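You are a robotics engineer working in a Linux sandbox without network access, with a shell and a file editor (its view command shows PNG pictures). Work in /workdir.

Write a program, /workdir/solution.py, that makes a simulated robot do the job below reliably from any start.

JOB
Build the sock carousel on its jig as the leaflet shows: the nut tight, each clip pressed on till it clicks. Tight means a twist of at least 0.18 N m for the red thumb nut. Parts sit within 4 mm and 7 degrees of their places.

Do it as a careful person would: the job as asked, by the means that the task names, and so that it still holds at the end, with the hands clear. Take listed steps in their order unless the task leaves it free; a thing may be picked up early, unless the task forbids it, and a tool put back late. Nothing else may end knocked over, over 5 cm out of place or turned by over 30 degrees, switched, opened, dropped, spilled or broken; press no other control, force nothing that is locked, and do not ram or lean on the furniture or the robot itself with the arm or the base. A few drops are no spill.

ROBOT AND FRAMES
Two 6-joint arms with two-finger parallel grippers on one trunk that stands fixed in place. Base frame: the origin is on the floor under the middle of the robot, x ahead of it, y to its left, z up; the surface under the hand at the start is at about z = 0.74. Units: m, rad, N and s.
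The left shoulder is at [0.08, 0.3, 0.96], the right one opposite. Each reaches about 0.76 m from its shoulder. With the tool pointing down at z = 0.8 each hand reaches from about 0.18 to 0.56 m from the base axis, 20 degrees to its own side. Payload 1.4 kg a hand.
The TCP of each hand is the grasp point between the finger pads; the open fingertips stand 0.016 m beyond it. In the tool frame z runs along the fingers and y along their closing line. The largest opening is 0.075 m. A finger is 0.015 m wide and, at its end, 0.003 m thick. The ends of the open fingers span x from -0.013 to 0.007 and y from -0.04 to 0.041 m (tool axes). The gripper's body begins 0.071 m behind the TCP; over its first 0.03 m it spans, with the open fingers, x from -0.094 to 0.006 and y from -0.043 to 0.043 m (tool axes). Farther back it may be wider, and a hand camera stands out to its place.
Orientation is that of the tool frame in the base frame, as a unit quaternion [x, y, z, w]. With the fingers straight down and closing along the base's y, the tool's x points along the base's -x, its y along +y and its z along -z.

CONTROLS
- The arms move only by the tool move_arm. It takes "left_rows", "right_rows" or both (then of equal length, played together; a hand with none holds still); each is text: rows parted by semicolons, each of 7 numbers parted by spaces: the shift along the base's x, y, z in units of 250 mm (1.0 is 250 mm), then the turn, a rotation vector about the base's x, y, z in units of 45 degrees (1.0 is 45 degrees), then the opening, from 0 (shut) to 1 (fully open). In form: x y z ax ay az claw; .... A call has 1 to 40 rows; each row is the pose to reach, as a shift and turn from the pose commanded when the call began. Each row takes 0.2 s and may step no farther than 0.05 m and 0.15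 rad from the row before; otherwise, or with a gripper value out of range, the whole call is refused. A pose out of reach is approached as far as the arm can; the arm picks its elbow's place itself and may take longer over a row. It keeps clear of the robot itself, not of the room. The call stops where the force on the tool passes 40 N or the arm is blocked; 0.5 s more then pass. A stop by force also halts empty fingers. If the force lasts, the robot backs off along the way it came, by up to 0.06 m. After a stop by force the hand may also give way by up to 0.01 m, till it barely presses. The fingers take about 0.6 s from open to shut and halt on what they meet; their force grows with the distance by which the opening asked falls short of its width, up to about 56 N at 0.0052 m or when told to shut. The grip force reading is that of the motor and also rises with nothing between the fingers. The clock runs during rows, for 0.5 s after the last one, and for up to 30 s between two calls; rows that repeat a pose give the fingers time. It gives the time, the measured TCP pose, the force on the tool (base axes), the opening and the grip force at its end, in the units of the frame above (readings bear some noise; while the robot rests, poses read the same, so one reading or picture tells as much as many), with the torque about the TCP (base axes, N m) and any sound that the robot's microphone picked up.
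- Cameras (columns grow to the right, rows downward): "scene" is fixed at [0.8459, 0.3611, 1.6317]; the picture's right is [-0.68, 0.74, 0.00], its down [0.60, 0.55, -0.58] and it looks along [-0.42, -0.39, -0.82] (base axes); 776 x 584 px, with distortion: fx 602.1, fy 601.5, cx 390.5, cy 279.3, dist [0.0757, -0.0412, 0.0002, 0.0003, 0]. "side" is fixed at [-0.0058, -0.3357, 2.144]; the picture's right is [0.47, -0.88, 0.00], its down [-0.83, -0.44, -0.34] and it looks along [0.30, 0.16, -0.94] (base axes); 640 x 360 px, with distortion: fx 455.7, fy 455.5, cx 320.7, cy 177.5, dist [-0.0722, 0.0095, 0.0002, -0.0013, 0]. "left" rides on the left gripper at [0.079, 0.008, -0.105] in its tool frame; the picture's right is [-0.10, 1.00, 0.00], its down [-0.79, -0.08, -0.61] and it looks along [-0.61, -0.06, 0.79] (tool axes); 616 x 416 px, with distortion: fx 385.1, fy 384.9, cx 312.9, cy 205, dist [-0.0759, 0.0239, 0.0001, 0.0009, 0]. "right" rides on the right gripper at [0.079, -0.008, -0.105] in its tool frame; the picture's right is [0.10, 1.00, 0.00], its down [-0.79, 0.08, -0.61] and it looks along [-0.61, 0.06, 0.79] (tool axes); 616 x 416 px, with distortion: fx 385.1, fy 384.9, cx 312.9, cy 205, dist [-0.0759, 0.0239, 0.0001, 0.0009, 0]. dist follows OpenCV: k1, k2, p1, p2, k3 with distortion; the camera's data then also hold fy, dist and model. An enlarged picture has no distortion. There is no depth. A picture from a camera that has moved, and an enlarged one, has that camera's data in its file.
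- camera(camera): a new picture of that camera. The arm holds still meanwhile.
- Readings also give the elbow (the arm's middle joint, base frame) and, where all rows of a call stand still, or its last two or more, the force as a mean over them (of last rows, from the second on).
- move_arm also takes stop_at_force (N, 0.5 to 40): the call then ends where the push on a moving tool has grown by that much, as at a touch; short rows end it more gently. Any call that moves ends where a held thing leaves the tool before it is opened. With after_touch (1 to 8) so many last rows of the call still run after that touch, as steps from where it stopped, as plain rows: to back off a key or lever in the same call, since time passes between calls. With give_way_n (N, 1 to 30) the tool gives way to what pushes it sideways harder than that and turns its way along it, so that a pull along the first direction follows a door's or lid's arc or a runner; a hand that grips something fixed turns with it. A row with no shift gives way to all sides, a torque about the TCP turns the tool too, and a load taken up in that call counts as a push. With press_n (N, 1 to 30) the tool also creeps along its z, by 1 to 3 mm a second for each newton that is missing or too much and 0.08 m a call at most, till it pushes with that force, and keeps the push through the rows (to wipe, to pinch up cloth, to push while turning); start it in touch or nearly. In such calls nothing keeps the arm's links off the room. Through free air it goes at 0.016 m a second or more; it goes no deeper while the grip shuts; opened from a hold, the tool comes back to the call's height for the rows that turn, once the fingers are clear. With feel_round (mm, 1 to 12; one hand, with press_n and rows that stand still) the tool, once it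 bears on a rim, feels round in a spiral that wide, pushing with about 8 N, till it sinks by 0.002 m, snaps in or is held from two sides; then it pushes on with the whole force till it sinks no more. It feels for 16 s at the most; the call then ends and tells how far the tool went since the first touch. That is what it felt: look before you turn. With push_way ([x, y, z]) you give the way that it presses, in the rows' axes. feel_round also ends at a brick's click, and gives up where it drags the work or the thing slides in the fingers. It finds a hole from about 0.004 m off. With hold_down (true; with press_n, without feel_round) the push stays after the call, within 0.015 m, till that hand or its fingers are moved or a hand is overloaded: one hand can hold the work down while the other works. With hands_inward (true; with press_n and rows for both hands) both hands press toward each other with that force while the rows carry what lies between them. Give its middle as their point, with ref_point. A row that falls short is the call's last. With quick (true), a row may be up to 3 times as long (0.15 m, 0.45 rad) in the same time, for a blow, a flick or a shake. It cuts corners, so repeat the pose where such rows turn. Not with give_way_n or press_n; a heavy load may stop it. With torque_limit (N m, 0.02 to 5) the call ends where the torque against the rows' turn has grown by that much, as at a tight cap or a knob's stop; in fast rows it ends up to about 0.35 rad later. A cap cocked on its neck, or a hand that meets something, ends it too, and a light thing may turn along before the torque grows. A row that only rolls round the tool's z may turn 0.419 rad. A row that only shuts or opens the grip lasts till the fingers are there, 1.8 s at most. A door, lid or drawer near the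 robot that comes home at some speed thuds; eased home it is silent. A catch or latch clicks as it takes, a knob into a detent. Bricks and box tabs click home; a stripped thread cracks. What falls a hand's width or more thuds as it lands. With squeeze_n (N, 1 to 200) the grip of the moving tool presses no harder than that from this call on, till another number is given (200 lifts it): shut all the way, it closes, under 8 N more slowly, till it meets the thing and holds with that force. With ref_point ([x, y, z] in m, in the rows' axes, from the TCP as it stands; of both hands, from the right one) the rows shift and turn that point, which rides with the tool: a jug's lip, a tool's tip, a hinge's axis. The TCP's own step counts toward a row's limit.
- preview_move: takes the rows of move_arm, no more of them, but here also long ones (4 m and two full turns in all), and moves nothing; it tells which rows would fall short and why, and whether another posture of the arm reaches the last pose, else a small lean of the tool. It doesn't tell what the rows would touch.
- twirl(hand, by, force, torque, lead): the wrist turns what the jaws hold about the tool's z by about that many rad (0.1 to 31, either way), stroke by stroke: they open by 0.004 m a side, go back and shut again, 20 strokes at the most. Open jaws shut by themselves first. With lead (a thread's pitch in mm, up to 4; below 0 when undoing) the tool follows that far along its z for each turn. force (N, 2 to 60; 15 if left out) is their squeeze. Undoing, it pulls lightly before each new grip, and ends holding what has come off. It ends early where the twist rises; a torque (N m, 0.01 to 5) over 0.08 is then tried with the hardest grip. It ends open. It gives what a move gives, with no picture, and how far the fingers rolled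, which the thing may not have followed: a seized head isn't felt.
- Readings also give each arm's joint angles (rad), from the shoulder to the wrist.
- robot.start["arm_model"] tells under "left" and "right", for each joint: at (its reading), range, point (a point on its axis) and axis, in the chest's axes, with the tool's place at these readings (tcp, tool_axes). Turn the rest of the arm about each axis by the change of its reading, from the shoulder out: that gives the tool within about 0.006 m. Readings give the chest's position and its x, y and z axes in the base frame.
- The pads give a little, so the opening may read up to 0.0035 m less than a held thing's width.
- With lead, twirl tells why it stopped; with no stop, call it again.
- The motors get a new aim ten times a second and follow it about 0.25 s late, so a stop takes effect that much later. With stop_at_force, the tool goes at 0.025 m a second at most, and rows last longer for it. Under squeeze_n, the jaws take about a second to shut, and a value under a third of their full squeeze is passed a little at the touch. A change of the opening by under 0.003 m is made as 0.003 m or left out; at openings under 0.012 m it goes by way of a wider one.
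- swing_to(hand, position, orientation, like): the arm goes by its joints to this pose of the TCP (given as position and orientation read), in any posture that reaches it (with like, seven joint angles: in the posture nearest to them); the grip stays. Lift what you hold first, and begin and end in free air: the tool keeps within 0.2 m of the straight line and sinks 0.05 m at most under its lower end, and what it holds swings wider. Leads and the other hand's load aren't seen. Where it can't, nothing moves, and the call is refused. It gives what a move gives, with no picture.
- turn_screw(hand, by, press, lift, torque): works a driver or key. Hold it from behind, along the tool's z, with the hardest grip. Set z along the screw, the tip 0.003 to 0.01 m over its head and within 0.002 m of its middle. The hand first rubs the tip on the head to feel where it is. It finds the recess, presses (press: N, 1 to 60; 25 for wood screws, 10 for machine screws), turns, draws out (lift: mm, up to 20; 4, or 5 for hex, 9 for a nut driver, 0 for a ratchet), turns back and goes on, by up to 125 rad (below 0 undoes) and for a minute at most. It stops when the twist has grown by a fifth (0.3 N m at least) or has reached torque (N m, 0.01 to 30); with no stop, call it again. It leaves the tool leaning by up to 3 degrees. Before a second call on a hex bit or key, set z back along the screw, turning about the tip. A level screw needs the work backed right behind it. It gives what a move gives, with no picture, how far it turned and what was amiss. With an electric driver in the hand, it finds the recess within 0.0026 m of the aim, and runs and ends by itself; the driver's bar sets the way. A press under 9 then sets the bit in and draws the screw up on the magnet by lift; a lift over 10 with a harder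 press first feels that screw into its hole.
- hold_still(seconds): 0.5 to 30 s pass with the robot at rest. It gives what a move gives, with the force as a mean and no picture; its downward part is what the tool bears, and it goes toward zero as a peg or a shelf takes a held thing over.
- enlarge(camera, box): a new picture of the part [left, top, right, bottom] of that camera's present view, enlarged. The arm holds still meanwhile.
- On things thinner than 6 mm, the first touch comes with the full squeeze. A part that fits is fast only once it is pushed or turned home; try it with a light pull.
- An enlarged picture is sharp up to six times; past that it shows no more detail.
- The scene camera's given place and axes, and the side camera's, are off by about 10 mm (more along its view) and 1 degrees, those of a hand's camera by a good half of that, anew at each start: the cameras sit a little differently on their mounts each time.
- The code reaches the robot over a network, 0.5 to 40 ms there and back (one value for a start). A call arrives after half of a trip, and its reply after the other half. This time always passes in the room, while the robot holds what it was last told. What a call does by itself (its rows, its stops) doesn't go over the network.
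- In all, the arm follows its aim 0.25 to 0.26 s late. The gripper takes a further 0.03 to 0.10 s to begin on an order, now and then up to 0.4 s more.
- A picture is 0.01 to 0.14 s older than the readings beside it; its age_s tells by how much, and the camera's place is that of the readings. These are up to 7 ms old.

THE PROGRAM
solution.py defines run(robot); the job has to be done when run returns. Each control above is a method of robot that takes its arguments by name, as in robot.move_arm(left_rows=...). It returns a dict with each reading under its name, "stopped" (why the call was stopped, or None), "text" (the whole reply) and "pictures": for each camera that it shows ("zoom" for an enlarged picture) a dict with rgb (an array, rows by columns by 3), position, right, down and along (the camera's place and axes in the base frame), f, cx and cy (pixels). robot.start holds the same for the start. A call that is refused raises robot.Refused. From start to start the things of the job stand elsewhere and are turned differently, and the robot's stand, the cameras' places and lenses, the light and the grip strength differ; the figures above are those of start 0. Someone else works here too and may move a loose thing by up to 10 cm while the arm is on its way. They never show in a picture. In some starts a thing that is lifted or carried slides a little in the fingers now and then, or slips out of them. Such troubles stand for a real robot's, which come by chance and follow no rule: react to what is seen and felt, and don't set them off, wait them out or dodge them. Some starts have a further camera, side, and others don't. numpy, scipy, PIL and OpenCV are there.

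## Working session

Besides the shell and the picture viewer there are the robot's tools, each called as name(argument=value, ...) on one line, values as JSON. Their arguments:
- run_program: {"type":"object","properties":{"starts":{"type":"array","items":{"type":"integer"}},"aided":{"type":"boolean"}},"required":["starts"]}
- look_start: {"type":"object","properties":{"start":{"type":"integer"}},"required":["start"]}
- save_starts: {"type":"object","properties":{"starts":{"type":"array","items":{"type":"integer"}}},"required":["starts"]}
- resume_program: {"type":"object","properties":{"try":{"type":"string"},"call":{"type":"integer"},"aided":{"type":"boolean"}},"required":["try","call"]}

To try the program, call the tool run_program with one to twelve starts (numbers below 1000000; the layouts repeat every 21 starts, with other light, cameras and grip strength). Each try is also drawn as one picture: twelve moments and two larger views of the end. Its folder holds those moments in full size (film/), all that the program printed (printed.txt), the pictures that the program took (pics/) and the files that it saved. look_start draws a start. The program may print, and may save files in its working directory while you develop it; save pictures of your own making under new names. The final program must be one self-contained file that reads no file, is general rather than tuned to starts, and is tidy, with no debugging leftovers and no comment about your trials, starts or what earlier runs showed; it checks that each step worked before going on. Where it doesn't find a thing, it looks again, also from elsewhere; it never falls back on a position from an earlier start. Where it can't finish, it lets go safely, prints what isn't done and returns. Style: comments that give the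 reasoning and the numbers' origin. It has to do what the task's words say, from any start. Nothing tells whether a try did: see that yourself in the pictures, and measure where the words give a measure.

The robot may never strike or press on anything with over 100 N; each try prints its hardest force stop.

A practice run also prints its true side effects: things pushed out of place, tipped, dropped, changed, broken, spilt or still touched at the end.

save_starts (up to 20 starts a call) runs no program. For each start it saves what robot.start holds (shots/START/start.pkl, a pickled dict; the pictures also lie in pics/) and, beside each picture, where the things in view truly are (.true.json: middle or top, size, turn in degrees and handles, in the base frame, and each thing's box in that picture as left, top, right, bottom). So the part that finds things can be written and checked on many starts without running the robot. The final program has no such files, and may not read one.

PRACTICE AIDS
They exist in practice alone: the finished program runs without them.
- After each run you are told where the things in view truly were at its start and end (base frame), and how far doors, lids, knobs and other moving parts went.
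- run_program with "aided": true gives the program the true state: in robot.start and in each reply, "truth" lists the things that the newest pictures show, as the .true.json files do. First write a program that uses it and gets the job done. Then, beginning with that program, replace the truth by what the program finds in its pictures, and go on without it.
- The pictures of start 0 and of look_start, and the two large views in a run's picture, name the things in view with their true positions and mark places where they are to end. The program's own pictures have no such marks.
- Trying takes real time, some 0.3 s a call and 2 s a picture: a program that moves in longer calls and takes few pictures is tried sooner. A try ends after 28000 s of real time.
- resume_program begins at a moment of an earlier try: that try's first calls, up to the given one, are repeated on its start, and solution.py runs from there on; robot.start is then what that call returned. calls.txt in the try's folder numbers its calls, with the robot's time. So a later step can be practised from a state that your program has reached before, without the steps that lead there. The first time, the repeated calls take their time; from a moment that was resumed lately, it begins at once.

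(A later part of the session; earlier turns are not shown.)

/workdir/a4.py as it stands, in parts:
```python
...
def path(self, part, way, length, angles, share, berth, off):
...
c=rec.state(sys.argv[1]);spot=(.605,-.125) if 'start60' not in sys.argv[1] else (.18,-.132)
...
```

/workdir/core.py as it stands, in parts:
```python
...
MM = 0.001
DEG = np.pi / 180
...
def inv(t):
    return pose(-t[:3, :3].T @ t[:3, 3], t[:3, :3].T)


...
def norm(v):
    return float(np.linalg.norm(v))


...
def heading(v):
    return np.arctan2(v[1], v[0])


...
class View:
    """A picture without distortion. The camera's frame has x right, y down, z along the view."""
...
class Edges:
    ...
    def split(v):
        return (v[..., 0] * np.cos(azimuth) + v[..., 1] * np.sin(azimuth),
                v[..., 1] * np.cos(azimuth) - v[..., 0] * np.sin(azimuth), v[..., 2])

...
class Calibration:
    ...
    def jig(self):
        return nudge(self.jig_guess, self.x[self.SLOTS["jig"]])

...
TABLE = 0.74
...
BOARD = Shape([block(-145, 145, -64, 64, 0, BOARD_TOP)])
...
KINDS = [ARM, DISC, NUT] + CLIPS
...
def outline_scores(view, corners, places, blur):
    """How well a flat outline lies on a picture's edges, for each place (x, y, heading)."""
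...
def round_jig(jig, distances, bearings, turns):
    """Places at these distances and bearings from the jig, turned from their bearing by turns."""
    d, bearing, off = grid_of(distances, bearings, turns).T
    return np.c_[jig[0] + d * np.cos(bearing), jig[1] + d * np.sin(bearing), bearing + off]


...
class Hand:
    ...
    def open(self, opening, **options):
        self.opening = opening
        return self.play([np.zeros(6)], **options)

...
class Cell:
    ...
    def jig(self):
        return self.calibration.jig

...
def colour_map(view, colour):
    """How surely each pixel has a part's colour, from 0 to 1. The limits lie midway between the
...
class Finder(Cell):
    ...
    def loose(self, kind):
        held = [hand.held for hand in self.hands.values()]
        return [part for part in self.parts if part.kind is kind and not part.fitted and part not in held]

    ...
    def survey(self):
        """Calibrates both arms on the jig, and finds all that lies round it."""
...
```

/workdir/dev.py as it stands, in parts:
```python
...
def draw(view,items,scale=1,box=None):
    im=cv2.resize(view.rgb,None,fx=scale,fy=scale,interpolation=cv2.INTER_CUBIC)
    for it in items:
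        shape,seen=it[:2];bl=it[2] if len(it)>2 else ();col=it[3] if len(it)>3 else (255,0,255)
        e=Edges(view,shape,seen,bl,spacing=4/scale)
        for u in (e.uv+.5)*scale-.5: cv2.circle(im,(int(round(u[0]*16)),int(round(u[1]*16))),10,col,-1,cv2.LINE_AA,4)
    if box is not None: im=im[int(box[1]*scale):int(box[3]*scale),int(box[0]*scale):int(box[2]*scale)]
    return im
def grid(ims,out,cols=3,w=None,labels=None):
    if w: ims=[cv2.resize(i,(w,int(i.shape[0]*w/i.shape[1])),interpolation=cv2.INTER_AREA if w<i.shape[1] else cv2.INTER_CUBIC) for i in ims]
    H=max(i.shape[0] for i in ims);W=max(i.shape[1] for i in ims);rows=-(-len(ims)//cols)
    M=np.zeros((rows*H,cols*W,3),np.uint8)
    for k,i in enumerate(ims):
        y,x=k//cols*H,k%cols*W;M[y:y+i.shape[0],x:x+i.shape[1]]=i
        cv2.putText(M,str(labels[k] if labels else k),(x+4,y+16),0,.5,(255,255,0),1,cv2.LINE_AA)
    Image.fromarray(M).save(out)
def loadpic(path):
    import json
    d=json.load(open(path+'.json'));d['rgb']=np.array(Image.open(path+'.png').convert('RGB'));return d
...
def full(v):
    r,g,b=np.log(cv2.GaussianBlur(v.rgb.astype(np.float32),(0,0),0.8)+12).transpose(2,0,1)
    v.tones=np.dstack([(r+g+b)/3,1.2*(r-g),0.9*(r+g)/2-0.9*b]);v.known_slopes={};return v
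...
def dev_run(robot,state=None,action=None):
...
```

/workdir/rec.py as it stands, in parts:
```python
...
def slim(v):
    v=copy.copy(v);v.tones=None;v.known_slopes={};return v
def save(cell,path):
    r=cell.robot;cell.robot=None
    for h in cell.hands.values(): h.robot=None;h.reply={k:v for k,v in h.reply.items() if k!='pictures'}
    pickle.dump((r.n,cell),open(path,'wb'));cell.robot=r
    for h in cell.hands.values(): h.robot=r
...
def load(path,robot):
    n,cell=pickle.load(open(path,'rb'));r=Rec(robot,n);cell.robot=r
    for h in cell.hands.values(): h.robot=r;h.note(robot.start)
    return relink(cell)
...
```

run_program(starts=[62,85,123,147,77,78,82,86,108,67,68,69], aided=false)

```text
start 62: the program ran to its end; ended at 1528 s after 1016 calls; force stops 0; side effects: none; picture: runs/039_start62/film.png
truly, at the start (base frame, m): carousel arm middle [0.359, 0.267, 0.75], turned -154.0 degrees; carousel arm middle [0.361, -0.001, 0.75], turned 177.0 degrees; carousel arm middle [0.276, 0.148, 0.75], turned 153.0 degrees; carousel arm middle [0.611, -0.081, 0.75], turned -78.0 degrees; carousel arm middle [0.628, 0.221, 0.75], turned -102.0 degrees; clamp disc middle [0.526, -0.016, 0.746], turned 8.0 degrees; red thumb nut middle [0.229, -0.039, 0.748], turned 89.0 degrees; yellow sock clip middle [0.416, -0.453, 0.758], turned 116.0 degrees; yellow sock clip middle [0.246, -0.522, 0.746], turned -167.0 degrees; yellow sock clip middle [0.215, -0.105, 0.746], turned -8.0 degrees; yellow sock clip middle [0.567, -0.365, 0.746], turned -55.0 degrees; yellow sock clip middle [0.297, -0.525, 0.746], turned -35.0 degrees; blue sock clip middle [0.487, -0.327, 0.748], turned -90.0 degrees; blue sock clip middle [0.551, -0.313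, 0.748], turned 27.0 degrees; blue sock clip middle [0.304, -0.345, 0.748], turned 92.0 degrees; blue sock clip middle [0.602, -0.414, 0.748], turned -133.0 degrees
truly, at the end (base frame, m): carousel arm middle [0.353, -0.108, 0.83], turned 146.0 degrees; carousel arm middle [0.439, -0.219, 0.83], turned -70.0 degrees; carousel arm middle [0.489, -0.148, 0.83], turned 1.0 degrees; carousel arm middle [0.356, -0.195, 0.83], turned -142.0 degrees; carousel arm middle [0.436, -0.078, 0.83], turned 74.0 degrees; clamp disc middle [0.414, -0.149, 0.838], turned 23.0 degrees; red thumb nut middle [0.415, -0.15, 0.852], turned 98.0 degrees; yellow sock clip middle [0.358, -0.194, 0.856], turned 38.0 degrees; yellow sock clip middle [0.487, -0.148, 0.856], turned -178.0 degrees; yellow sock clip middle [0.355, -0.109, 0.856], turned -34.0 degrees; yellow sock clip middle [0.438, -0.217, 0.856], turned -70.0 degrees; yellow sock clip middle [0.435, -0.08, 0.856], turned -106.0 degrees; blue sock clip middle [0.314, -0.081, 0.86], turned -33.0 degrees; blue sock clip middle [0.319, -0.225, 0.86], turned 38.0 degrees; blue sock clip middle [0.455, -0.264, 0.86], turned -71.0 degrees; blue sock clip middle [0.449, -0.032, 0.86], turned 75.0 degrees
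The carousel is built.

start 85: the program ran to its end; ended at 1673 s after 1157 calls; force stops 0; side effects: none; picture: runs/039_start85/film.png
truly, at the start (base frame, m): carousel arm middle [0.299, 0.226, 0.75], turned -39.0 degrees; carousel arm middle [0.486, 0.536, 0.75], turned 127.0 degrees; carousel arm middle [0.037, 0.61, 0.75], turned 163.0 degrees; carousel arm middle [0.275, 0.702, 0.75], turned -2.0 degrees; carousel arm middle [0.241, 0.398, 0.75], turned 52.0 degrees; clamp disc middle [0.325, 0.492, 0.746], turned 9.0 degrees; red thumb nut middle [0.174, 0.63, 0.748], turned -80.0 degrees; yellow sock clip middle [0.32, 0.157, 0.746], turned 45.0 degrees; yellow sock clip middle [0.444, 0.119, 0.746], turned 129.0 degrees; yellow sock clip middle [0.648, 0.155, 0.758], turned 91.0 degrees; yellow sock clip middle [0.673, 0.003, 0.746], turned 64.0 degrees; yellow sock clip middle [0.649, -0.022, 0.746], turned 89.0 degrees; blue sock clip middle [0.754, 0.178, 0.748], turned -78.0 degrees; blue sock clip middle [0.577, -0.083, 0.748], turned -170.0 degrees; blue sock clip middle [0.549, 0.139, 0.76], turned -60.0 degrees; blue sock clip middle [0.631, 0.372, 0.748], turned -133.0 degrees
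truly, at the end (base frame, m): carousel arm middle [0.464, 0.292, 0.83], turned -28.0 degrees; carousel arm middle [0.369, 0.396, 0.83], turned 114.0 degrees; carousel arm middle [0.455, 0.379, 0.83], turned 42.0 degrees; carousel arm middle [0.386, 0.255, 0.83], turned -100.0 degrees; carousel arm middle [0.326, 0.321, 0.83], turned -174.0 degrees; clamp disc middle [0.398, 0.329, 0.838], turned -19.0 degrees; red thumb nut middle [0.399, 0.328, 0.852], turned -94.0 degrees; yellow sock clip middle [0.386, 0.257, 0.856], turned 81.0 degrees; yellow sock clip middle [0.37, 0.394, 0.856], turned -66.0 degrees; yellow sock clip middle [0.328, 0.321, 0.856], turned 5.0 degrees; yellow sock clip middle [0.462, 0.293, 0.856], turned 151.0 degrees; yellow sock clip middle [0.453, 0.377, 0.856], turned -138.0 degrees; blue sock clip middle [0.377, 0.208, 0.86], turned 79.0 degrees; blue sock clip middle [0.506, 0.269, 0.86], turned 152.0 degrees; blue sock clip middle [0.278, 0.316, 0.86], turned 6.0 degrees; blue sock clip middle [0.349, 0.439, 0.86], turned -66.0 degrees
The carousel is built.

start 123: the program ran to its end; ended at 1673 s after 1059 calls; force stops 0; side effects: none; picture: runs/039_start123/film.png
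truly, at the start (base frame, m): carousel arm middle [0.514, 0.142, 0.75], turned 42.0 degrees; carousel arm middle [0.538, -0.144, 0.75], turned -93.0 degrees; carousel arm middle [0.293, 0.174, 0.75], turned -115.0 degrees; carousel arm middle [0.227, 0.423, 0.75], turned -3.0 degrees; carousel arm middle [0.472, 0.26, 0.75], turned -169.0 degrees; clamp disc middle [0.232, 0.059, 0.746], turned 35.0 degrees; red thumb nut middle [0.187, 0.261, 0.748], turned -128.0 degrees; yellow sock clip middle [0.492, -0.275, 0.746], turned 35.0 degrees; yellow sock clip middle [0.199, -0.31, 0.746], turned 33.0 degrees; yellow sock clip middle [0.234, -0.292, 0.746], turned 133.0 degrees; yellow sock clip middle [0.175, -0.397, 0.746], turned 97.0 degrees; yellow sock clip middle [0.272, -0.421, 0.758], turned 50.0 degrees; blue sock clip middle [0.347, -0.368, 0.76], turned -139.0 degrees; blue sock clip middle [0.18, -0.132, 0.748], turned 160.0 degrees; blue sock clip middle [0.358, -0.269, 0.748], turned -62.0 degrees; blue sock clip middle [0.441, -0.45, 0.76], turned -173.0 degrees
truly, at the end (base frame, m): carousel arm middle [0.303, -0.14, 0.83], turned -146.0 degrees; carousel arm middle [0.385, -0.17, 0.83], turned -73.0 degrees; carousel arm middle [0.439, -0.102, 0.83], turned -2.0 degrees; carousel arm middle [0.39, -0.03, 0.83], turned 71.0 degrees; carousel arm middle [0.306, -0.053, 0.83], turned 142.0 degrees; clamp disc middle [0.365, -0.1, 0.838], turned 34.0 degrees; red thumb nut middle [0.364, -0.1, 0.852], turned -112.0 degrees; yellow sock clip middle [0.307, -0.055, 0.856], turned -39.0 degrees; yellow sock clip middle [0.437, -0.102, 0.856], turned -2.0 degrees; yellow sock clip middle [0.385, -0.168, 0.856], turned 106.0 degrees; yellow sock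 clip middle [0.389, -0.032, 0.856], turned -108.0 degrees; yellow sock clip middle [0.305, -0.139, 0.856], turned 33.0 degrees; blue sock clip middle [0.399, -0.216, 0.86], turned 106.0 degrees; blue sock clip middle [0.263, -0.167, 0.86], turned 33.0 degrees; blue sock clip middle [0.268, -0.024, 0.86], turned -38.0 degrees; blue sock clip middle [0.405, 0.015, 0.86], turned -110.0 degrees
The carousel is built.

start 147: the program ran to its end; ended at 1790 s after 1219 calls; force stops 0; side effects: none; picture: runs/039_start147/film.png
truly, at the start (base frame, m): carousel arm middle [0.434, 0.199, 0.75], turned 5.0 degrees; carousel arm middle [0.537, 0.332, 0.75], turned -11.0 degrees; carousel arm middle [0.607, 0.035, 0.75], turned -87.0 degrees; carousel arm middle [0.379, 0.094, 0.75], turned -87.0 degrees; carousel arm middle [0.385, 0.268, 0.75], turned -34.0 degrees; clamp disc middle [0.618, 0.261, 0.746], turned 115.0 degrees; red thumb nut middle [0.516, 0.119, 0.748], turned 167.0 degrees; yellow sock clip middle [0.361, -0.33, 0.758], turned 73.0 degrees; yellow sock clip middle [0.316, -0.515, 0.746], turned -21.0 degrees; yellow sock clip middle [0.406, -0.431, 0.758], turned 133.0 degrees; yellow sock clip middle [0.272, -0.455, 0.746], turned 54.0 degrees; yellow sock clip middle [0.526, -0.336, 0.758], turned -19.0 degrees; blue sock clip middle [0.477, -0.512, 0.748], turned -100.0 degrees; blue sock clip middle [0.453, -0.486, 0.748], turned 69.0 degrees; blue sock clip middle [0.354, -0.279, 0.748], turned 44.0 degrees; blue sock clip middle [0.611, -0.252, 0.748], turned -55.0 degrees
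truly, at the end (base frame, m): carousel arm middle [0.539, -0.104, 0.83], turned -3.0 degrees; carousel arm middle [0.492, -0.03, 0.83], turned 69.0 degrees; carousel arm middle [0.405, -0.053, 0.83], turned 142.0 degrees; carousel arm middle [0.482, -0.172, 0.83], turned -77.0 degrees; carousel arm middle [0.401, -0.139, 0.83], turned -148.0 degrees; clamp disc middle [0.464, -0.099, 0.838], turned 115.0 degrees; red thumb nut middle [0.464, -0.099, 0.852], turned 177.0 degrees; yellow sock clip middle [0.403, -0.137, 0.856], turned -148.0 degrees; yellow sock clip middle [0.537, -0.104, 0.856], turned 176.0 degrees; yellow sock clip middle [0.482, -0.169, 0.856], turned 104.0 degrees; yellow sock clip middle [0.491, -0.032, 0.856], turned -112.0 degrees; yellow sock clip middle [0.407, -0.054, 0.856], turned 144.0 degrees; blue sock clip middle [0.586, -0.107, 0.86], turned 177.0 degrees; blue sock clip middle [0.509, 0.015, 0.86], turned -110.0 degrees; blue sock clip middle [0.361, -0.164, 0.86], turned 31.0 degrees; blue sock clip middle [0.493, -0.218, 0.86], turned 102.0 degrees
The carousel is built.

start 77: the program ran to its end; ended at 1621 s after 1172 calls; force stops 0; side effects: none; picture: runs/039_start77/film.png
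truly, at the start (base frame, m): carousel arm middle [0.497, 0.216, 0.75], turned 113.0 degrees; carousel arm middle [0.66, 0.312, 0.75], turned -78.0 degrees; carousel arm middle [0.499, 0.478, 0.75], turned -19.0 degrees; carousel arm middle [0.475, 0.361, 0.75], turned -176.0 degrees; carousel arm middle [0.312, 0.098, 0.75], turned -134.0 degrees; clamp disc middle [0.627, 0.054, 0.746], turned -9.0 degrees; red thumb nut middle [0.408, 0.182, 0.748], turned -55.0 degrees; yellow sock clip middle [0.312, -0.204, 0.746], turned -152.0 degrees; yellow sock clip middle [0.628, -0.129, 0.746], turned 109.0 degrees; yellow sock clip middle [0.411, -0.341, 0.758], turned -13.0 degrees; yellow sock clip middle [0.628, -0.314, 0.746], turned 67.0 degrees; yellow sock clip middle [0.309, -0.28, 0.758], turned -24.0 degrees; blue sock clip middle [0.392, -0.402, 0.748], turned -63.0 degrees; blue sock clip middle [0.399, -0.191, 0.748], turned 131.0 degrees; blue sock clip middle [0.485, -0.296, 0.76], turned 169.0 degrees; blue sock clip middle [0.387, -0.271, 0.76], turned 176.0 degrees
truly, at the end (base frame, m): carousel arm middle [0.484, 0.073, 0.83], turned 74.0 degrees; carousel arm middle [0.492, -0.067, 0.83], turned -68.0 degrees; carousel arm middle [0.539, 0.008, 0.83], turned 6.0 degrees; carousel arm middle [0.403, 0.042, 0.83], turned 147.0 degrees; carousel arm middle [0.406, -0.044, 0.83], turned -142.0 degrees; clamp disc middle [0.465, 0.002, 0.838], turned 70.0 degrees; red thumb nut middle [0.464, 0.002, 0.852], turned 41.0 degrees; yellow sock clip middle [0.408, -0.042, 0.856], turned 37.0 degrees; yellow sock clip middle [0.404, 0.041, 0.856], turned -33.0 degrees; yellow sock clip middle [0.484, 0.07, 0.856], turned -105.0 degrees; yellow sock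 clip middle [0.536, 0.008, 0.856], turned -173.0 degrees; yellow sock clip middle [0.491, -0.065, 0.856], turned 111.0 degrees; blue sock clip middle [0.586, 0.013, 0.86], turned -175.0 degrees; blue sock clip middle [0.368, -0.073, 0.86], turned 37.0 degrees; blue sock clip middle [0.51, -0.112, 0.86], turned -67.0 degrees; blue sock clip middle [0.363, 0.068, 0.86], turned -35.0 degrees
The carousel is built.

start 78: the program ran to its end; ended at 1323 s after 827 calls; force stops 0; side effects: none; picture: runs/039_start78/film.png
truly, at the start (base frame, m): carousel arm middle [0.483, 0.271, 0.75], turned 14.0 degrees; carousel arm middle [0.288, 0.016, 0.75], turned -108.0 degrees; carousel arm middle [0.363, 0.418, 0.75], turned -179.0 degrees; carousel arm middle [0.672, 0.345, 0.75], turned -25.0 degrees; carousel arm middle [0.48, 0.462, 0.75], turned -116.0 degrees; clamp disc middle [0.697, 0.435, 0.746], turned -166.0 degrees; red thumb nut middle [0.385, 0.32, 0.748], turned 114.0 degrees; yellow sock clip middle [0.523, -0.206, 0.758], turned 14.0 degrees; yellow sock clip middle [0.441, -0.283, 0.746], turned 35.0 degrees; yellow sock clip middle [0.55, -0.32, 0.746], turned 147.0 degrees; yellow sock clip middle [0.451, -0.077, 0.746], turned 25.0 degrees; yellow sock clip middle [0.562, -0.037, 0.746], turned -41.0 degrees; blue sock clip middle [0.435, -0.21, 0.76], turned -129.0 degrees; blue sock clip middle [0.613, -0.275, 0.748], turned -126.0 degrees; blue sock clip middle [0.649, 0.022, 0.748], turned 93.0 degrees; blue sock clip middle [0.371, -0.028, 0.748], turned -88.0 degrees
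truly, at the end (base frame, m): carousel arm middle [0.49, 0.171, 0.83], turned 70.0 degrees; carousel arm middle [0.485, 0.03, 0.83], turned -73.0 degrees; carousel arm middle [0.403, 0.059, 0.83], turned -144.0 degrees; carousel arm middle [0.538, 0.098, 0.83], turned -2.0 degrees; carousel arm middle [0.404, 0.146, 0.83], turned 144.0 degrees; clamp disc middle [0.464, 0.101, 0.838], turned -173.0 degrees; red thumb nut middle [0.464, 0.102, 0.852], turned 124.0 degrees; yellow sock clip middle [0.523, -0.206, 0.758], turned 14.0 degrees; yellow sock clip middle [0.441, -0.283, 0.746], turned 35.0 degrees; yellow sock clip middle [0.55, -0.32, 0.746], turned 147.0 degrees; yellow sock clip middle [0.404, 0.06, 0.856], turned -144.0 degrees; yellow sock clip middle [0.406, 0.144, 0.856], turned -36.0 degrees; blue sock clip middle [0.435, -0.21, 0.76], turned -129.0 degrees; blue sock clip middle [0.613, -0.275, 0.748], turned -126.0 degrees; blue sock clip middle [0.341, 0.243, 0.748], turned 30.0 degrees; blue sock clip middle [0.371, -0.028, 0.748], turned -88.0 degrees
Stopped: no further yellow clip is to be found
Not done: fit 3 x yellow clip; fit 5 x blue clip

start 82: the program ran to its end; ended at 1427 s after 1022 calls; force stops 0; side effects: none; picture: runs/039_start82/film.png
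truly, at the start (base frame, m): carousel arm middle [0.63, 0.205, 0.75], turned -128.0 degrees; carousel arm middle [0.401, 0.269, 0.75], turned 36.0 degrees; carousel arm middle [0.499, 0.521, 0.75], turned 177.0 degrees; carousel arm middle [0.442, 0.407, 0.75], turned 34.0 degrees; carousel arm middle [0.276, 0.527, 0.75], turned -80.0 degrees; clamp disc middle [0.265, 0.199, 0.746], turned 173.0 degrees; red thumb nut middle [0.256, 0.332, 0.748], turned -23.0 degrees; yellow sock clip middle [0.504, -0.327, 0.747], turned -94.0 degrees; yellow sock clip middle [0.518, -0.069, 0.746], turned 139.0 degrees; yellow sock clip middle [0.423, -0.343, 0.746], turned -79.0 degrees; yellow sock clip middle [0.441, -0.246, 0.758], turned -144.0 degrees; yellow sock clip middle [0.607, 0.019, 0.746], turned -172.0 degrees; blue sock clip middle [0.223, -0.296, 0.748], turned -66.0 degrees; blue sock clip middle [0.596, -0.255, 0.748], turned 108.0 degrees; blue sock clip middle [0.382, -0.363, 0.748], turned -156.0 degrees; blue sock clip middle [0.365, -0.141, 0.748], turned -86.0 degrees
truly, at the end (base frame, m): carousel arm middle [0.355, 0.005, 0.83], turned -142.0 degrees; carousel arm middle [0.44, -0.017, 0.83], turned -68.0 degrees; carousel arm middle [0.351, 0.091, 0.83], turned 148.0 degrees; carousel arm middle [0.489, 0.054, 0.83], turned 2.0 degrees; carousel arm middle [0.434, 0.123, 0.83], turned 74.0 degrees; clamp disc middle [0.414, 0.051, 0.838], turned 176.0 degrees; red thumb nut middle [0.414, 0.052, 0.852], turned -10.0 degrees; yellow sock clip middle [0.433, 0.121, 0.856], turned 74.0 degrees; yellow sock clip middle [0.353, 0.09, 0.856], turned -32.0 degrees; yellow sock clip middle [0.44, -0.015, 0.856], turned 112.0 degrees; yellow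 sock clip middle [0.357, 0.007, 0.856], turned -143.0 degrees; yellow sock clip middle [0.487, 0.054, 0.856], turned -179.0 degrees; blue sock clip middle [0.458, -0.062, 0.86], turned -68.0 degrees; blue sock clip middle [0.447, 0.169, 0.86], turned -105.0 degrees; blue sock clip middle [0.537, 0.055, 0.86], turned 2.0 degrees; blue sock clip middle [0.311, 0.116, 0.86], turned -31.0 degrees
The carousel is built.

start 86: the program ran to its end; ended at 1462 s after 1034 calls; force stops 0; side effects: none; picture: runs/039_start86/film.png
truly, at the start (base frame, m): carousel arm middle [0.364, 0.24, 0.75], turned 120.0 degrees; carousel arm middle [0.477, 0.269, 0.75], turned 130.0 degrees; carousel arm middle [0.332, 0.343, 0.75], turned -161.0 degrees; carousel arm middle [0.223, 0.476, 0.75], turned 22.0 degrees; carousel arm middle [0.417, 0.485, 0.75], turned 81.0 degrees; clamp disc middle [0.335, 0.455, 0.746], turned -21.0 degrees; red thumb nut middle [0.636, 0.311, 0.748], turned 156.0 degrees; yellow sock clip middle [0.434, -0.33, 0.747], turned -133.0 degrees; yellow sock clip middle [0.178, -0.096, 0.746], turned 103.0 degrees; yellow sock clip middle [0.504, -0.066, 0.746], turned 2.0 degrees; yellow sock clip middle [0.478, -0.246, 0.758], turned -16.0 degrees; yellow sock clip middle [0.327, -0.152, 0.746], turned 2.0 degrees; blue sock clip middle [0.382, -0.259, 0.76], turned -76.0 degrees; blue sock clip middle [0.316, -0.355, 0.748], turned -64.0 degrees; blue sock clip middle [0.178, -0.334, 0.748], turned 47.0 degrees; blue sock clip middle [0.526, -0.149, 0.748], turned -86.0 degrees
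truly, at the end (base frame, m): carousel arm middle [0.382, 0.123, 0.83], turned 76.0 degrees; carousel arm middle [0.389, -0.018, 0.83], turned -70.0 degrees; carousel arm middle [0.301, 0.091, 0.83], turned 148.0 degrees; carousel arm middle [0.305, 0.006, 0.83], turned -142.0 degrees; carousel arm middle [0.438, 0.053, 0.83], turned 0.0 degrees; clamp disc middle [0.363, 0.051, 0.838], turned -16.0 degrees; red thumb nut middle [0.364, 0.052, 0.852], turned 172.0 degrees; yellow sock clip middle [0.382, 0.121, 0.856], turned -104.0 degrees; yellow sock clip middle [0.388, -0.016, 0.856], turned -71.0 degrees; yellow sock clip middle [0.303, 0.09, 0.856], turned -32.0 degrees; yellow sock clip middle [0.435, 0.053, 0.856], turned 180.0 degrees; yellow sock clip middle [0.307, 0.007, 0.856], turned 36.0 degrees; blue sock clip middle [0.405, -0.063, 0.86], turned -71.0 degrees; blue sock clip middle [0.394, 0.17, 0.86], turned -105.0 degrees; blue sock clip middle [0.485, 0.053, 0.86], turned -1.0 degrees; blue sock clip middle [0.268, -0.023, 0.86], turned 37.0 degrees
The carousel is built.

start 108: the program ran to its end; ended at 1736 s after 1186 calls; force stops 0; side effects: none; picture: runs/039_start108/film.png
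truly, at the start (base frame, m): carousel arm middle [0.354, 0.239, 0.75], turned 179.0 degrees; carousel arm middle [0.322, 0.042, 0.75], turned -89.0 degrees; carousel arm middle [0.63, 0.099, 0.75], turned 32.0 degrees; carousel arm middle [0.431, 0.444, 0.75], turned 88.0 degrees; carousel arm middle [0.531, 0.481, 0.75], turned 40.0 degrees; clamp disc middle [0.48, 0.239, 0.746], turned -125.0 degrees; red thumb nut middle [0.677, 0.269, 0.748], turned -111.0 degrees; yellow sock clip middle [0.498, -0.13, 0.746], turned 21.0 degrees; yellow sock clip middle [0.331, -0.056, 0.746], turned 109.0 degrees; yellow sock clip middle [0.375, -0.332, 0.747], turned -1.0 degrees; yellow sock clip middle [0.426, -0.105, 0.746], turned 148.0 degrees; yellow sock clip middle [0.604, -0.195, 0.746], turned -87.0 degrees; blue sock clip middle [0.272, -0.07, 0.748], turned -94.0 degrees; blue sock clip middle [0.393, -0.237, 0.76], turned 52.0 degrees; blue sock clip middle [0.314, -0.217, 0.76], turned 144.0 degrees; blue sock clip middle [0.62, -0.07, 0.748], turned 178.0 degrees
truly, at the end (base frame, m): carousel arm middle [0.406, 0.095, 0.83], turned 144.0 degrees; carousel arm middle [0.488, -0.019, 0.83], turned -72.0 degrees; carousel arm middle [0.406, 0.007, 0.83], turned -143.0 degrees; carousel arm middle [0.54, 0.053, 0.83], turned 1.0 degrees; carousel arm middle [0.49, 0.121, 0.83], turned 70.0 degrees; clamp disc middle [0.466, 0.052, 0.838], turned -123.0 degrees; red thumb nut middle [0.465, 0.052, 0.852], turned -96.0 degrees; yellow sock clip middle [0.489, 0.119, 0.856], turned -110.0 degrees; yellow sock clip middle [0.408, 0.008, 0.856], turned 38.0 degrees; yellow sock clip middle [0.538, 0.053, 0.856], turned -178.0 degrees; yellow sock clip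 middle [0.407, 0.094, 0.856], turned -37.0 degrees; yellow sock clip middle [0.487, -0.017, 0.856], turned 107.0 degrees; blue sock clip middle [0.506, 0.166, 0.86], turned 70.0 degrees; blue sock clip middle [0.502, -0.065, 0.86], turned 108.0 degrees; blue sock clip middle [0.588, 0.054, 0.86], turned -179.0 degrees; blue sock clip middle [0.368, -0.022, 0.86], turned 37.0 degrees
The carousel is built.

start 67: the program ran to its end; ended at 1423 s after 1042 calls; force stops 1, the hardest at 40 N; side effects: none; picture: runs/039_start67/film.png
truly, at the start (base frame, m): carousel arm middle [0.449, 0.454, 0.75], turned -5.0 degrees; carousel arm middle [0.54, 0.573, 0.75], turned 8.0 degrees; carousel arm middle [0.301, 0.498, 0.75], turned 85.0 degrees; carousel arm middle [0.607, 0.346, 0.75], turned -97.0 degrees; carousel arm middle [0.333, 0.647, 0.75], turned 160.0 degrees; clamp disc middle [0.389, 0.518, 0.746], turned -77.0 degrees; red thumb nut middle [0.406, 0.779, 0.748], turned 77.0 degrees; yellow sock clip middle [0.583, -0.122, 0.746], turned 49.0 degrees; yellow sock clip middle [0.614, 0.047, 0.746], turned -18.0 degrees; yellow sock clip middle [0.413, -0.121, 0.746], turned 155.0 degrees; yellow sock clip middle [0.347, 0.168, 0.746], turned -179.0 degrees; yellow sock clip middle [0.506, -0.08, 0.746], turned -108.0 degrees; blue sock clip middle [0.471, 0.06, 0.76], turned -51.0 degrees; blue sock clip middle [0.291, 0.287, 0.748], turned 149.0 degrees; blue sock clip middle [0.542, 0.022, 0.76], turned -6.0 degrees; blue sock clip middle [0.255, 0.052, 0.748], turned -144.0 degrees
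truly, at the end (base frame, m): carousel arm middle [0.484, 0.23, 0.83], turned -76.0 degrees; carousel arm middle [0.49, 0.371, 0.83], turned 70.0 degrees; carousel arm middle [0.539, 0.297, 0.83], turned -3.0 degrees; carousel arm middle [0.405, 0.345, 0.83], turned 144.0 degrees; carousel arm middle [0.403, 0.259, 0.83], turned -145.0 degrees; clamp disc middle [0.465, 0.301, 0.838], turned -73.0 degrees; red thumb nut middle [0.465, 0.301, 0.852], turned 90.0 degrees; yellow sock clip middle [0.537, 0.298, 0.856], turned 177.0 degrees; yellow sock clip middle [0.405, 0.261, 0.856], turned -146.0 degrees; yellow sock clip middle [0.407, 0.344, 0.856], turned -36.0 degrees; yellow sock clip middle [0.489, 0.369, 0.856], turned -110.0 degrees; yellow sock clip middle [0.483, 0.232, 0.856], turned 104.0 degrees; blue sock clip middle [0.364, 0.232, 0.86], turned 34.0 degrees; blue sock clip middle [0.505, 0.416, 0.86], turned -111.0 degrees; blue sock clip middle [0.367, 0.374, 0.86], turned -36.0 degrees; blue sock clip middle [0.587, 0.295, 0.86], turned -3.0 degrees
The carousel is built.

start 68: the program ran to its end; ended at 1365 s after 920 calls; force stops 0; side effects: none; picture: runs/039_start68/film.png
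truly, at the start (base frame, m): carousel arm middle [0.366, 0.421, 0.75], turned -1.0 degrees; carousel arm middle [0.551, 0.193, 0.75], turned -22.0 degrees; carousel arm middle [0.578, 0.35, 0.75], turned -170.0 degrees; carousel arm middle [0.401, 0.307, 0.75], turned -99.0 degrees; carousel arm middle [0.397, 0.57, 0.75], turned -87.0 degrees; clamp disc middle [0.271, 0.346, 0.746], turned 104.0 degrees; red thumb nut middle [0.337, 0.339, 0.748], turned -106.0 degrees; yellow sock clip middle [0.36, -0.081, 0.746], turned 153.0 degrees; yellow sock clip middle [0.332, -0.329, 0.746], turned 134.0 degrees; yellow sock clip middle [0.438, -0.368, 0.746], turned -45.0 degrees; yellow sock clip middle [0.27, -0.232, 0.758], turned -112.0 degrees; yellow sock clip middle [0.572, -0.023, 0.746], turned 98.0 degrees; blue sock clip middle [0.322, -0.236, 0.76], turned 117.0 degrees; blue sock clip middle [0.235, -0.084, 0.748], turned -77.0 degrees; blue sock clip middle [0.244, -0.032, 0.748], turned 115.0 degrees; blue sock clip middle [0.453, -0.226, 0.76], turned -115.0 degrees
truly, at the end (base frame, m): carousel arm middle [0.49, 0.046, 0.83], turned -3.0 degrees; carousel arm middle [0.437, -0.022, 0.83], turned -72.0 degrees; carousel arm middle [0.355, 0.005, 0.83], turned -144.0 degrees; carousel arm middle [0.439, 0.119, 0.83], turned 71.0 degrees; carousel arm middle [0.356, 0.094, 0.83], turned 143.0 degrees; clamp disc middle [0.415, 0.049, 0.838], turned 109.0 degrees; red thumb nut middle [0.415, 0.048, 0.852], turned -152.0 degrees; yellow sock clip middle [0.439, 0.117, 0.856], turned -109.0 degrees; yellow sock clip middle [0.437, -0.02, 0.856], turned 107.0 degrees; yellow sock clip middle [0.488, 0.046, 0.856], turned -3.0 degrees; yellow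 sock clip middle [0.358, 0.092, 0.856], turned -37.0 degrees; yellow sock clip middle [0.357, 0.006, 0.856], turned 37.0 degrees; blue sock clip middle [0.452, -0.067, 0.86], turned -72.0 degrees; blue sock clip middle [0.316, -0.023, 0.86], turned 35.0 degrees; blue sock clip middle [0.455, 0.164, 0.86], turned -108.0 degrees; blue sock clip middle [0.318, 0.123, 0.86], turned -38.0 degrees
The carousel is built.

start 69: the program ran to its end; ended at 1406 s after 1012 calls; force stops 0; side effects: none; picture: runs/039_start69/film.png
truly, at the start (base frame, m): carousel arm middle [0.564, 0.272, 0.75], turned 154.0 degrees; carousel arm middle [0.552, 0.403, 0.75], turned -118.0 degrees; carousel arm middle [0.325, 0.319, 0.75], turned -6.0 degrees; carousel arm middle [0.305, 0.094, 0.75], turned -115.0 degrees; carousel arm middle [0.397, 0.437, 0.75], turned 69.0 degrees; clamp disc middle [0.398, 0.218, 0.746], turned 21.0 degrees; red thumb nut middle [0.48, 0.464, 0.748], turned -80.0 degrees; yellow sock clip middle [0.363, -0.277, 0.758], turned 142.0 degrees; yellow sock clip middle [0.461, -0.244, 0.758], turned -89.0 degrees; yellow sock clip middle [0.372, -0.339, 0.758], turned -68.0 degrees; yellow sock clip middle [0.543, -0.347, 0.758], turned 71.0 degrees; yellow sock clip middle [0.414, -0.163, 0.746], turned -18.0 degrees; blue sock clip middle [0.313, -0.371, 0.754], turned -91.0 degrees; blue sock clip middle [0.609, -0.057, 0.748], turned 164.0 degrees; blue sock clip middle [0.432, -0.386, 0.748], turned 62.0 degrees; blue sock clip middle [0.532, -0.403, 0.748], turned 48.0 degrees
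truly, at the end (base frame, m): carousel arm middle [0.404, -0.041, 0.83], turned -146.0 degrees; carousel arm middle [0.405, 0.044, 0.83], turned 144.0 degrees; carousel arm middle [0.488, 0.071, 0.83], turned 72.0 degrees; carousel arm middle [0.487, -0.07, 0.83], turned -73.0 degrees; carousel arm middle [0.54, -0.001, 0.83], turned -3.0 degrees; clamp disc middle [0.465, 0.001, 0.838], turned 24.0 degrees; red thumb nut middle [0.465, 0.001, 0.852], turned -67.0 degrees; yellow sock clip middle [0.486, -0.068, 0.856], turned 106.0 degrees; yellow sock clip middle [0.406, -0.039, 0.856], turned 33.0 degrees; yellow sock clip middle [0.487, 0.069, 0.856], turned -108.0 degrees; yellow sock clip middle [0.538, -0.001, 0.856], turned 176.0 degrees; yellow sock clip middle [0.407, 0.043, 0.856], turned -36.0 degrees; blue sock clip middle [0.5, -0.116, 0.86], turned -74.0 degrees; blue sock clip middle [0.588, -0.004, 0.86], turned 176.0 degrees; blue sock clip middle [0.365, -0.068, 0.86], turned -145.0 degrees; blue sock clip middle [0.503, 0.116, 0.86], turned -109.0 degrees
The carousel is built.
```

```bash
cd /workdir; cp solution.py sol_039.py; ls runs/039_start78 runs/039_start78/pics | head -40; ls runs/039_start78/pics | wc -l; tail -60 runs/039_start78/calls.txt | cut -c1-130; ls runs/039_start78/pics | tail -20
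```

```text
runs/039_start78:
calls.txt
film
film.png
pics
printed.txt
solution.py

runs/039_start78/pics:
000_left.json
000_left.png
000_right.json
000_right.png
000_scene.json
000_scene.png
000_side.json
000_side.png
003_scene.json
003_scene.png
004_side.json
004_side.png
006_left.json
006_left.png
012_left.json
012_left.png
014_left.json
014_left.png
016_left.json
016_left.png
019_left.json
019_left.png
021_left.json
021_left.png
025_left.json
025_left.png
027_left.json
027_left.png
031_right.json
031_right.png
035_right.json
394
768 1213.5 s camera
769 1218.1 s move_arm
770 1219.6 s move_arm
771 1224.5 s move_arm
772 1225.2 s move_arm
773 1225.2 s camera
774 1230.4 s move_arm
775 1231.2 s move_arm
776 1234.5 s move_arm
777 1234.5 s camera
778 1236.5 s move_arm
779 1236.6 s camera
780 1239.2 s move_arm
781 1239.2 s camera
782 1241.8 s move_arm
783 1241.8 s camera
784 1245.4 s move_arm
785 1245.4 s camera
786 1247.0 s move_arm
787 1247.0 s camera
788 1252.1 s move_arm
789 1254.6 s move_arm
790 1254.7 s camera
791 1256.5 s move_arm
792 1256.5 s camera
793 1259.4 s move_arm
794 1259.4 s camera
795 1261.6 s move_arm
796 1261.7 s camera
797 1264.5 s move_arm
798 1264.5 s camera
799 1267.6 s move_arm
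800 1270.3 s move_arm
801 1270.4 s camera
802 1274.2 s move_arm
803 1274.2 s camera
804 1278.8 s move_arm
805 1280.2 s move_arm
806 1281.3 s move_arm
807 1281.3 s camera
808 1285.5 s move_arm
809 1285.6 s camera
810 1289.8 s move_arm
811 1292.5 s move_arm
812 1292.5 s camera
813 1295.3 s move_arm
814 1297.7 s move_arm
815 1297.7 s camera
816 1301.5 s move_arm
817 1301.5 s camera
818 1306.1 s move_arm
819 1309.5 s move_arm
820 1309.5 s camera
821 1312.7 s move_arm
822 1312.7 s camera
823 1317.3 s move_arm
824 1318.5 s move_arm
825 1318.5 s camera
826 1322.5 s move_arm
827 1323.2 s move_arm
859_right.json
859_right.png
861_right.json
861_right.png
865_left.json
865_left.png
867_left.json
867_left.png
870_right.json
870_right.png
874_left.json
874_left.png
876_left.json
876_left.png
879_left.json
879_left.png
881_left.json
881_left.png
884_left.json
884_left.png
```

View /workdir/runs/039_start78/film.png

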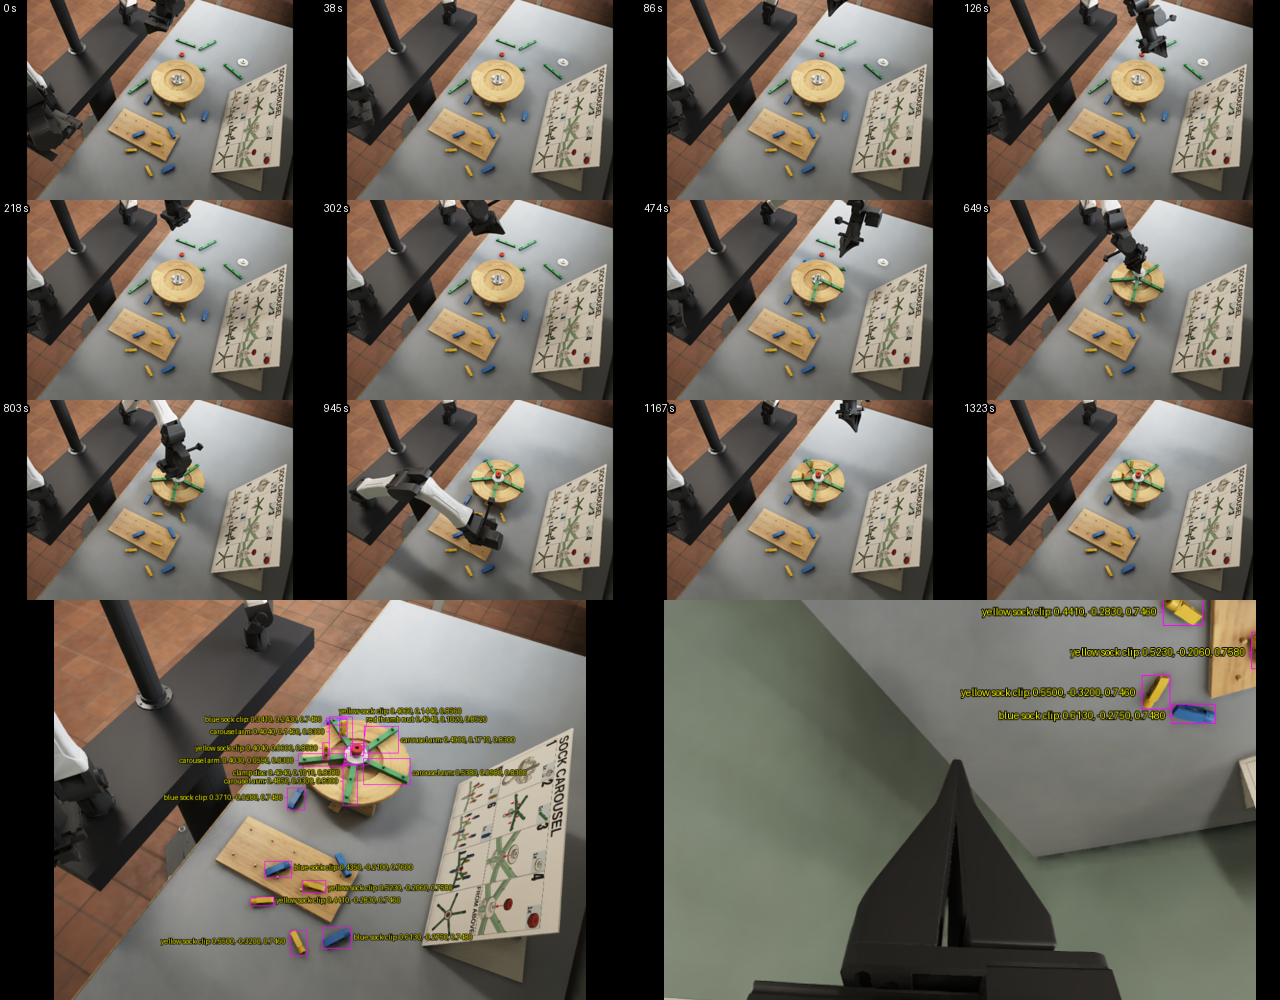

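```bash
cd /workdir; cat > h3.py <<'EOF'
from dev import *
import glob,sys
fs=sorted(glob.glob('runs/039_start78/pics/*_right.png')+glob.glob('runs/039_start78/pics/*_left.png'))
fs=[f for f in fs if int(f.split('/')[-1][:3])>=790]
ims=[];lab=[]
for f in fs:
    v=View(loadpic(f[:-4]));c=colour_map(v,'yellow');im=v.rgb.copy();im[c>.5]=(255,0,255);ims.append(im);lab.append(f.split('/')[-1][:-4])
print(len(ims));grid(ims[:30],'v/a.png',6,280,lab)
EOF
OMP_NUM_THREADS=1 python h3.py
```

```text
34
```

View /workdir/v/a.png

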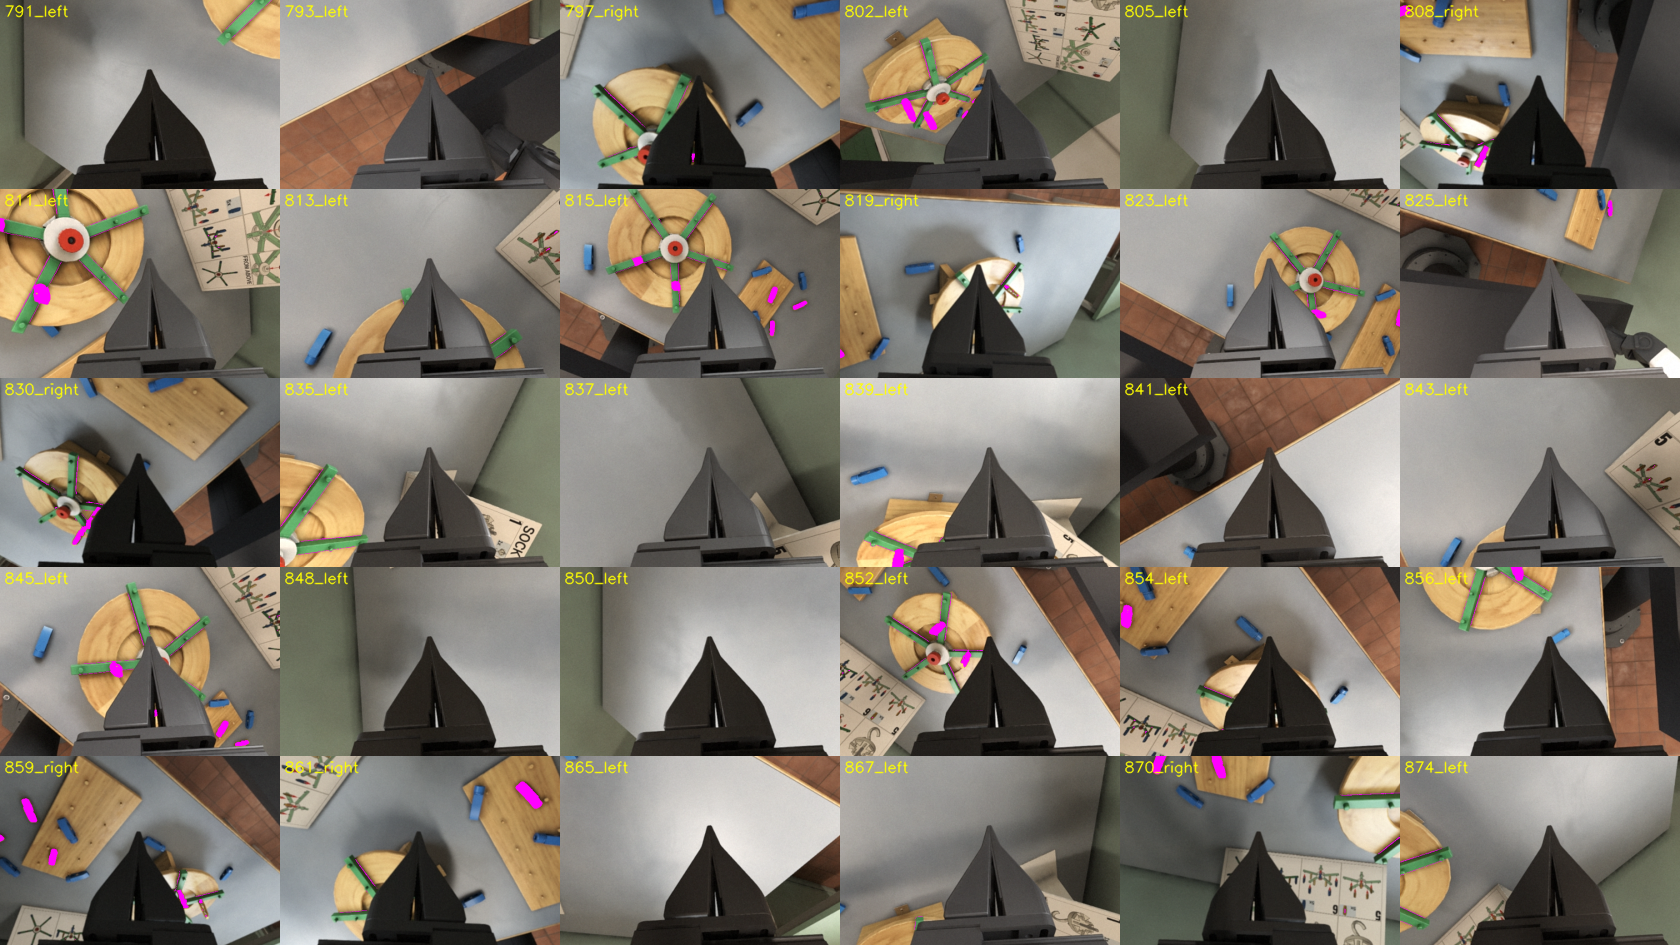

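```bash
cd /workdir; cat > surv.py <<'EOF'
import sys,os
os.environ['OMP_NUM_THREADS']='1'
sys.path.insert(0,'/workdir')
from dev import *
import core,rec
def run(robot):
    orig=core.find_board;calls=[]
    def fb(views,jig):
        out=orig(views,jig);calls.append(([rec.slim(v) for v in views],jig,out));pickle.dump(calls,open('boards.pkl','wb'))
        print('board',out[0][:2,3].round(3),round(heading(out[0][:3,0])/DEG),round(out[1],2));return out
    core.find_board=fb
    def act(c):
        c.survey();rec.save(c,'end.pkl');print([len(c.loose(k)) for k in KINDS],c.jig[:3,3])
    dev_run(robot,None,act)
EOF
cp surv.py solution.py
```

```text
(no output)
```

run_program(starts=[78])

```text
start 78: the program ran to its end; ended at 120 s after 71 calls; force stops 0; side effects: none; picture: runs/040_start78/film.png
truly, at the start (base frame, m): carousel arm middle [0.483, 0.271, 0.75], turned 14.0 degrees; carousel arm middle [0.288, 0.016, 0.75], turned -108.0 degrees; carousel arm middle [0.363, 0.418, 0.75], turned -179.0 degrees; carousel arm middle [0.672, 0.345, 0.75], turned -25.0 degrees; carousel arm middle [0.48, 0.462, 0.75], turned -116.0 degrees; clamp disc middle [0.697, 0.435, 0.746], turned -166.0 degrees; red thumb nut middle [0.385, 0.32, 0.748], turned 114.0 degrees; yellow sock clip middle [0.523, -0.206, 0.758], turned 14.0 degrees; yellow sock clip middle [0.441, -0.283, 0.746], turned 35.0 degrees; yellow sock clip middle [0.55, -0.32, 0.746], turned 147.0 degrees; yellow sock clip middle [0.451, -0.077, 0.746], turned 25.0 degrees; yellow sock clip middle [0.562, -0.037, 0.746], turned -41.0 degrees; blue sock clip middle [0.435, -0.21, 0.76], turned -129.0 degrees; blue sock clip middle [0.613, -0.275, 0.748], turned -126.0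 degrees; blue sock clip middle [0.649, 0.022, 0.748], turned 93.0 degrees; blue sock clip middle [0.371, -0.028, 0.748], turned -88.0 degrees
truly, at the end (base frame, m): carousel arm middle [0.483, 0.271, 0.75], turned 14.0 degrees; carousel arm middle [0.288, 0.016, 0.75], turned -108.0 degrees; carousel arm middle [0.363, 0.418, 0.75], turned -179.0 degrees; carousel arm middle [0.672, 0.345, 0.75], turned -25.0 degrees; carousel arm middle [0.48, 0.462, 0.75], turned -116.0 degrees; clamp disc middle [0.697, 0.435, 0.746], turned -166.0 degrees; red thumb nut middle [0.385, 0.32, 0.748], turned 114.0 degrees; yellow sock clip middle [0.523, -0.206, 0.758], turned 14.0 degrees; yellow sock clip middle [0.441, -0.283, 0.746], turned 35.0 degrees; yellow sock clip middle [0.55, -0.32, 0.746], turned 147.0 degrees; yellow sock clip middle [0.451, -0.077, 0.746], turned 25.0 degrees; yellow sock clip middle [0.562, -0.037, 0.746], turned -41.0 degrees; blue sock clip middle [0.435, -0.21, 0.76], turned -129.0 degrees; blue sock clip middle [0.613, -0.275, 0.748], turned -126.0 degrees; blue sock clip middle [0.649, 0.022, 0.748], turned 93.0 degrees; blue sock clip middle [0.371, -0.028, 0.748], turned -88.0 degrees
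board [ 0.803 -0.052] 98 0.29
board [ 0.447 -0.192] 0 0.54
[5, 1, 1, 3, 4] [0.466 0.099 0.82 ]
[0, 0, 0, 0, 0] 71 calls, wall 187 cpu 14 []
```

```bash
cd /workdir; cat > h4.py <<'EOF'
from dev import *
calls=pickle.load(open('runs/040_start78/boards.pkl','rb'))
views,jig,out=calls[0];good=calls[1][2][0]
views=[full(v) for v in views]
corners = np.array([(-145, -64, 10), (145, -64, 10), (145, 64, 10), (-145, 64, 10)]) * MM
places = round_jig(jig, np.arange(0.2, 0.4, 0.008), np.arange(-160, -19, 1.6) * DEG, np.arange(60, 121, 3) * DEG)
S=np.array([outline_scores(v, corners + TABLE * Z, places, 2.5) for v in views])
k=S.sum(0).argmax();near=np.linalg.norm(places[:,:2]-good[:2,3],axis=1)<.02;j=np.flatnonzero(near)[S.sum(0)[near].argmax()]
print(places[k],S[:,k].round(2),S[:,k].sum());print(places[j],S[:,j].round(2),S[:,j].sum());print(S.max(1).round(2),S[:,near].max(1).round(2))
grid([draw(v,[(BOARD,inv(v.pose)@out[0],(),(255,0,0)),(BOARD,inv(v.pose)@good,(),(0,255,255))]) for v in views],'v/a.png',4,420)
EOF
OMP_NUM_THREADS=1 python h4.py
```

```text
[ 0.802 -0.051  1.676] [0.37 0.43 0.33 0.34 0.   0.28 0.31 0.5  0.   0.  ] 2.565811417342119
[ 0.444 -0.189 -0.024] [0.84 0.47 0.   0.23 0.   0.   0.19 0.24 0.   0.  ] 1.976744197181949
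[0.88 0.57 0.41 0.39 0.27 0.3  0.43 0.52 0.36 0.16] [0.88 0.56 0.03 0.33 0.06 0.   0.19 0.29 0.   0.  ]
```

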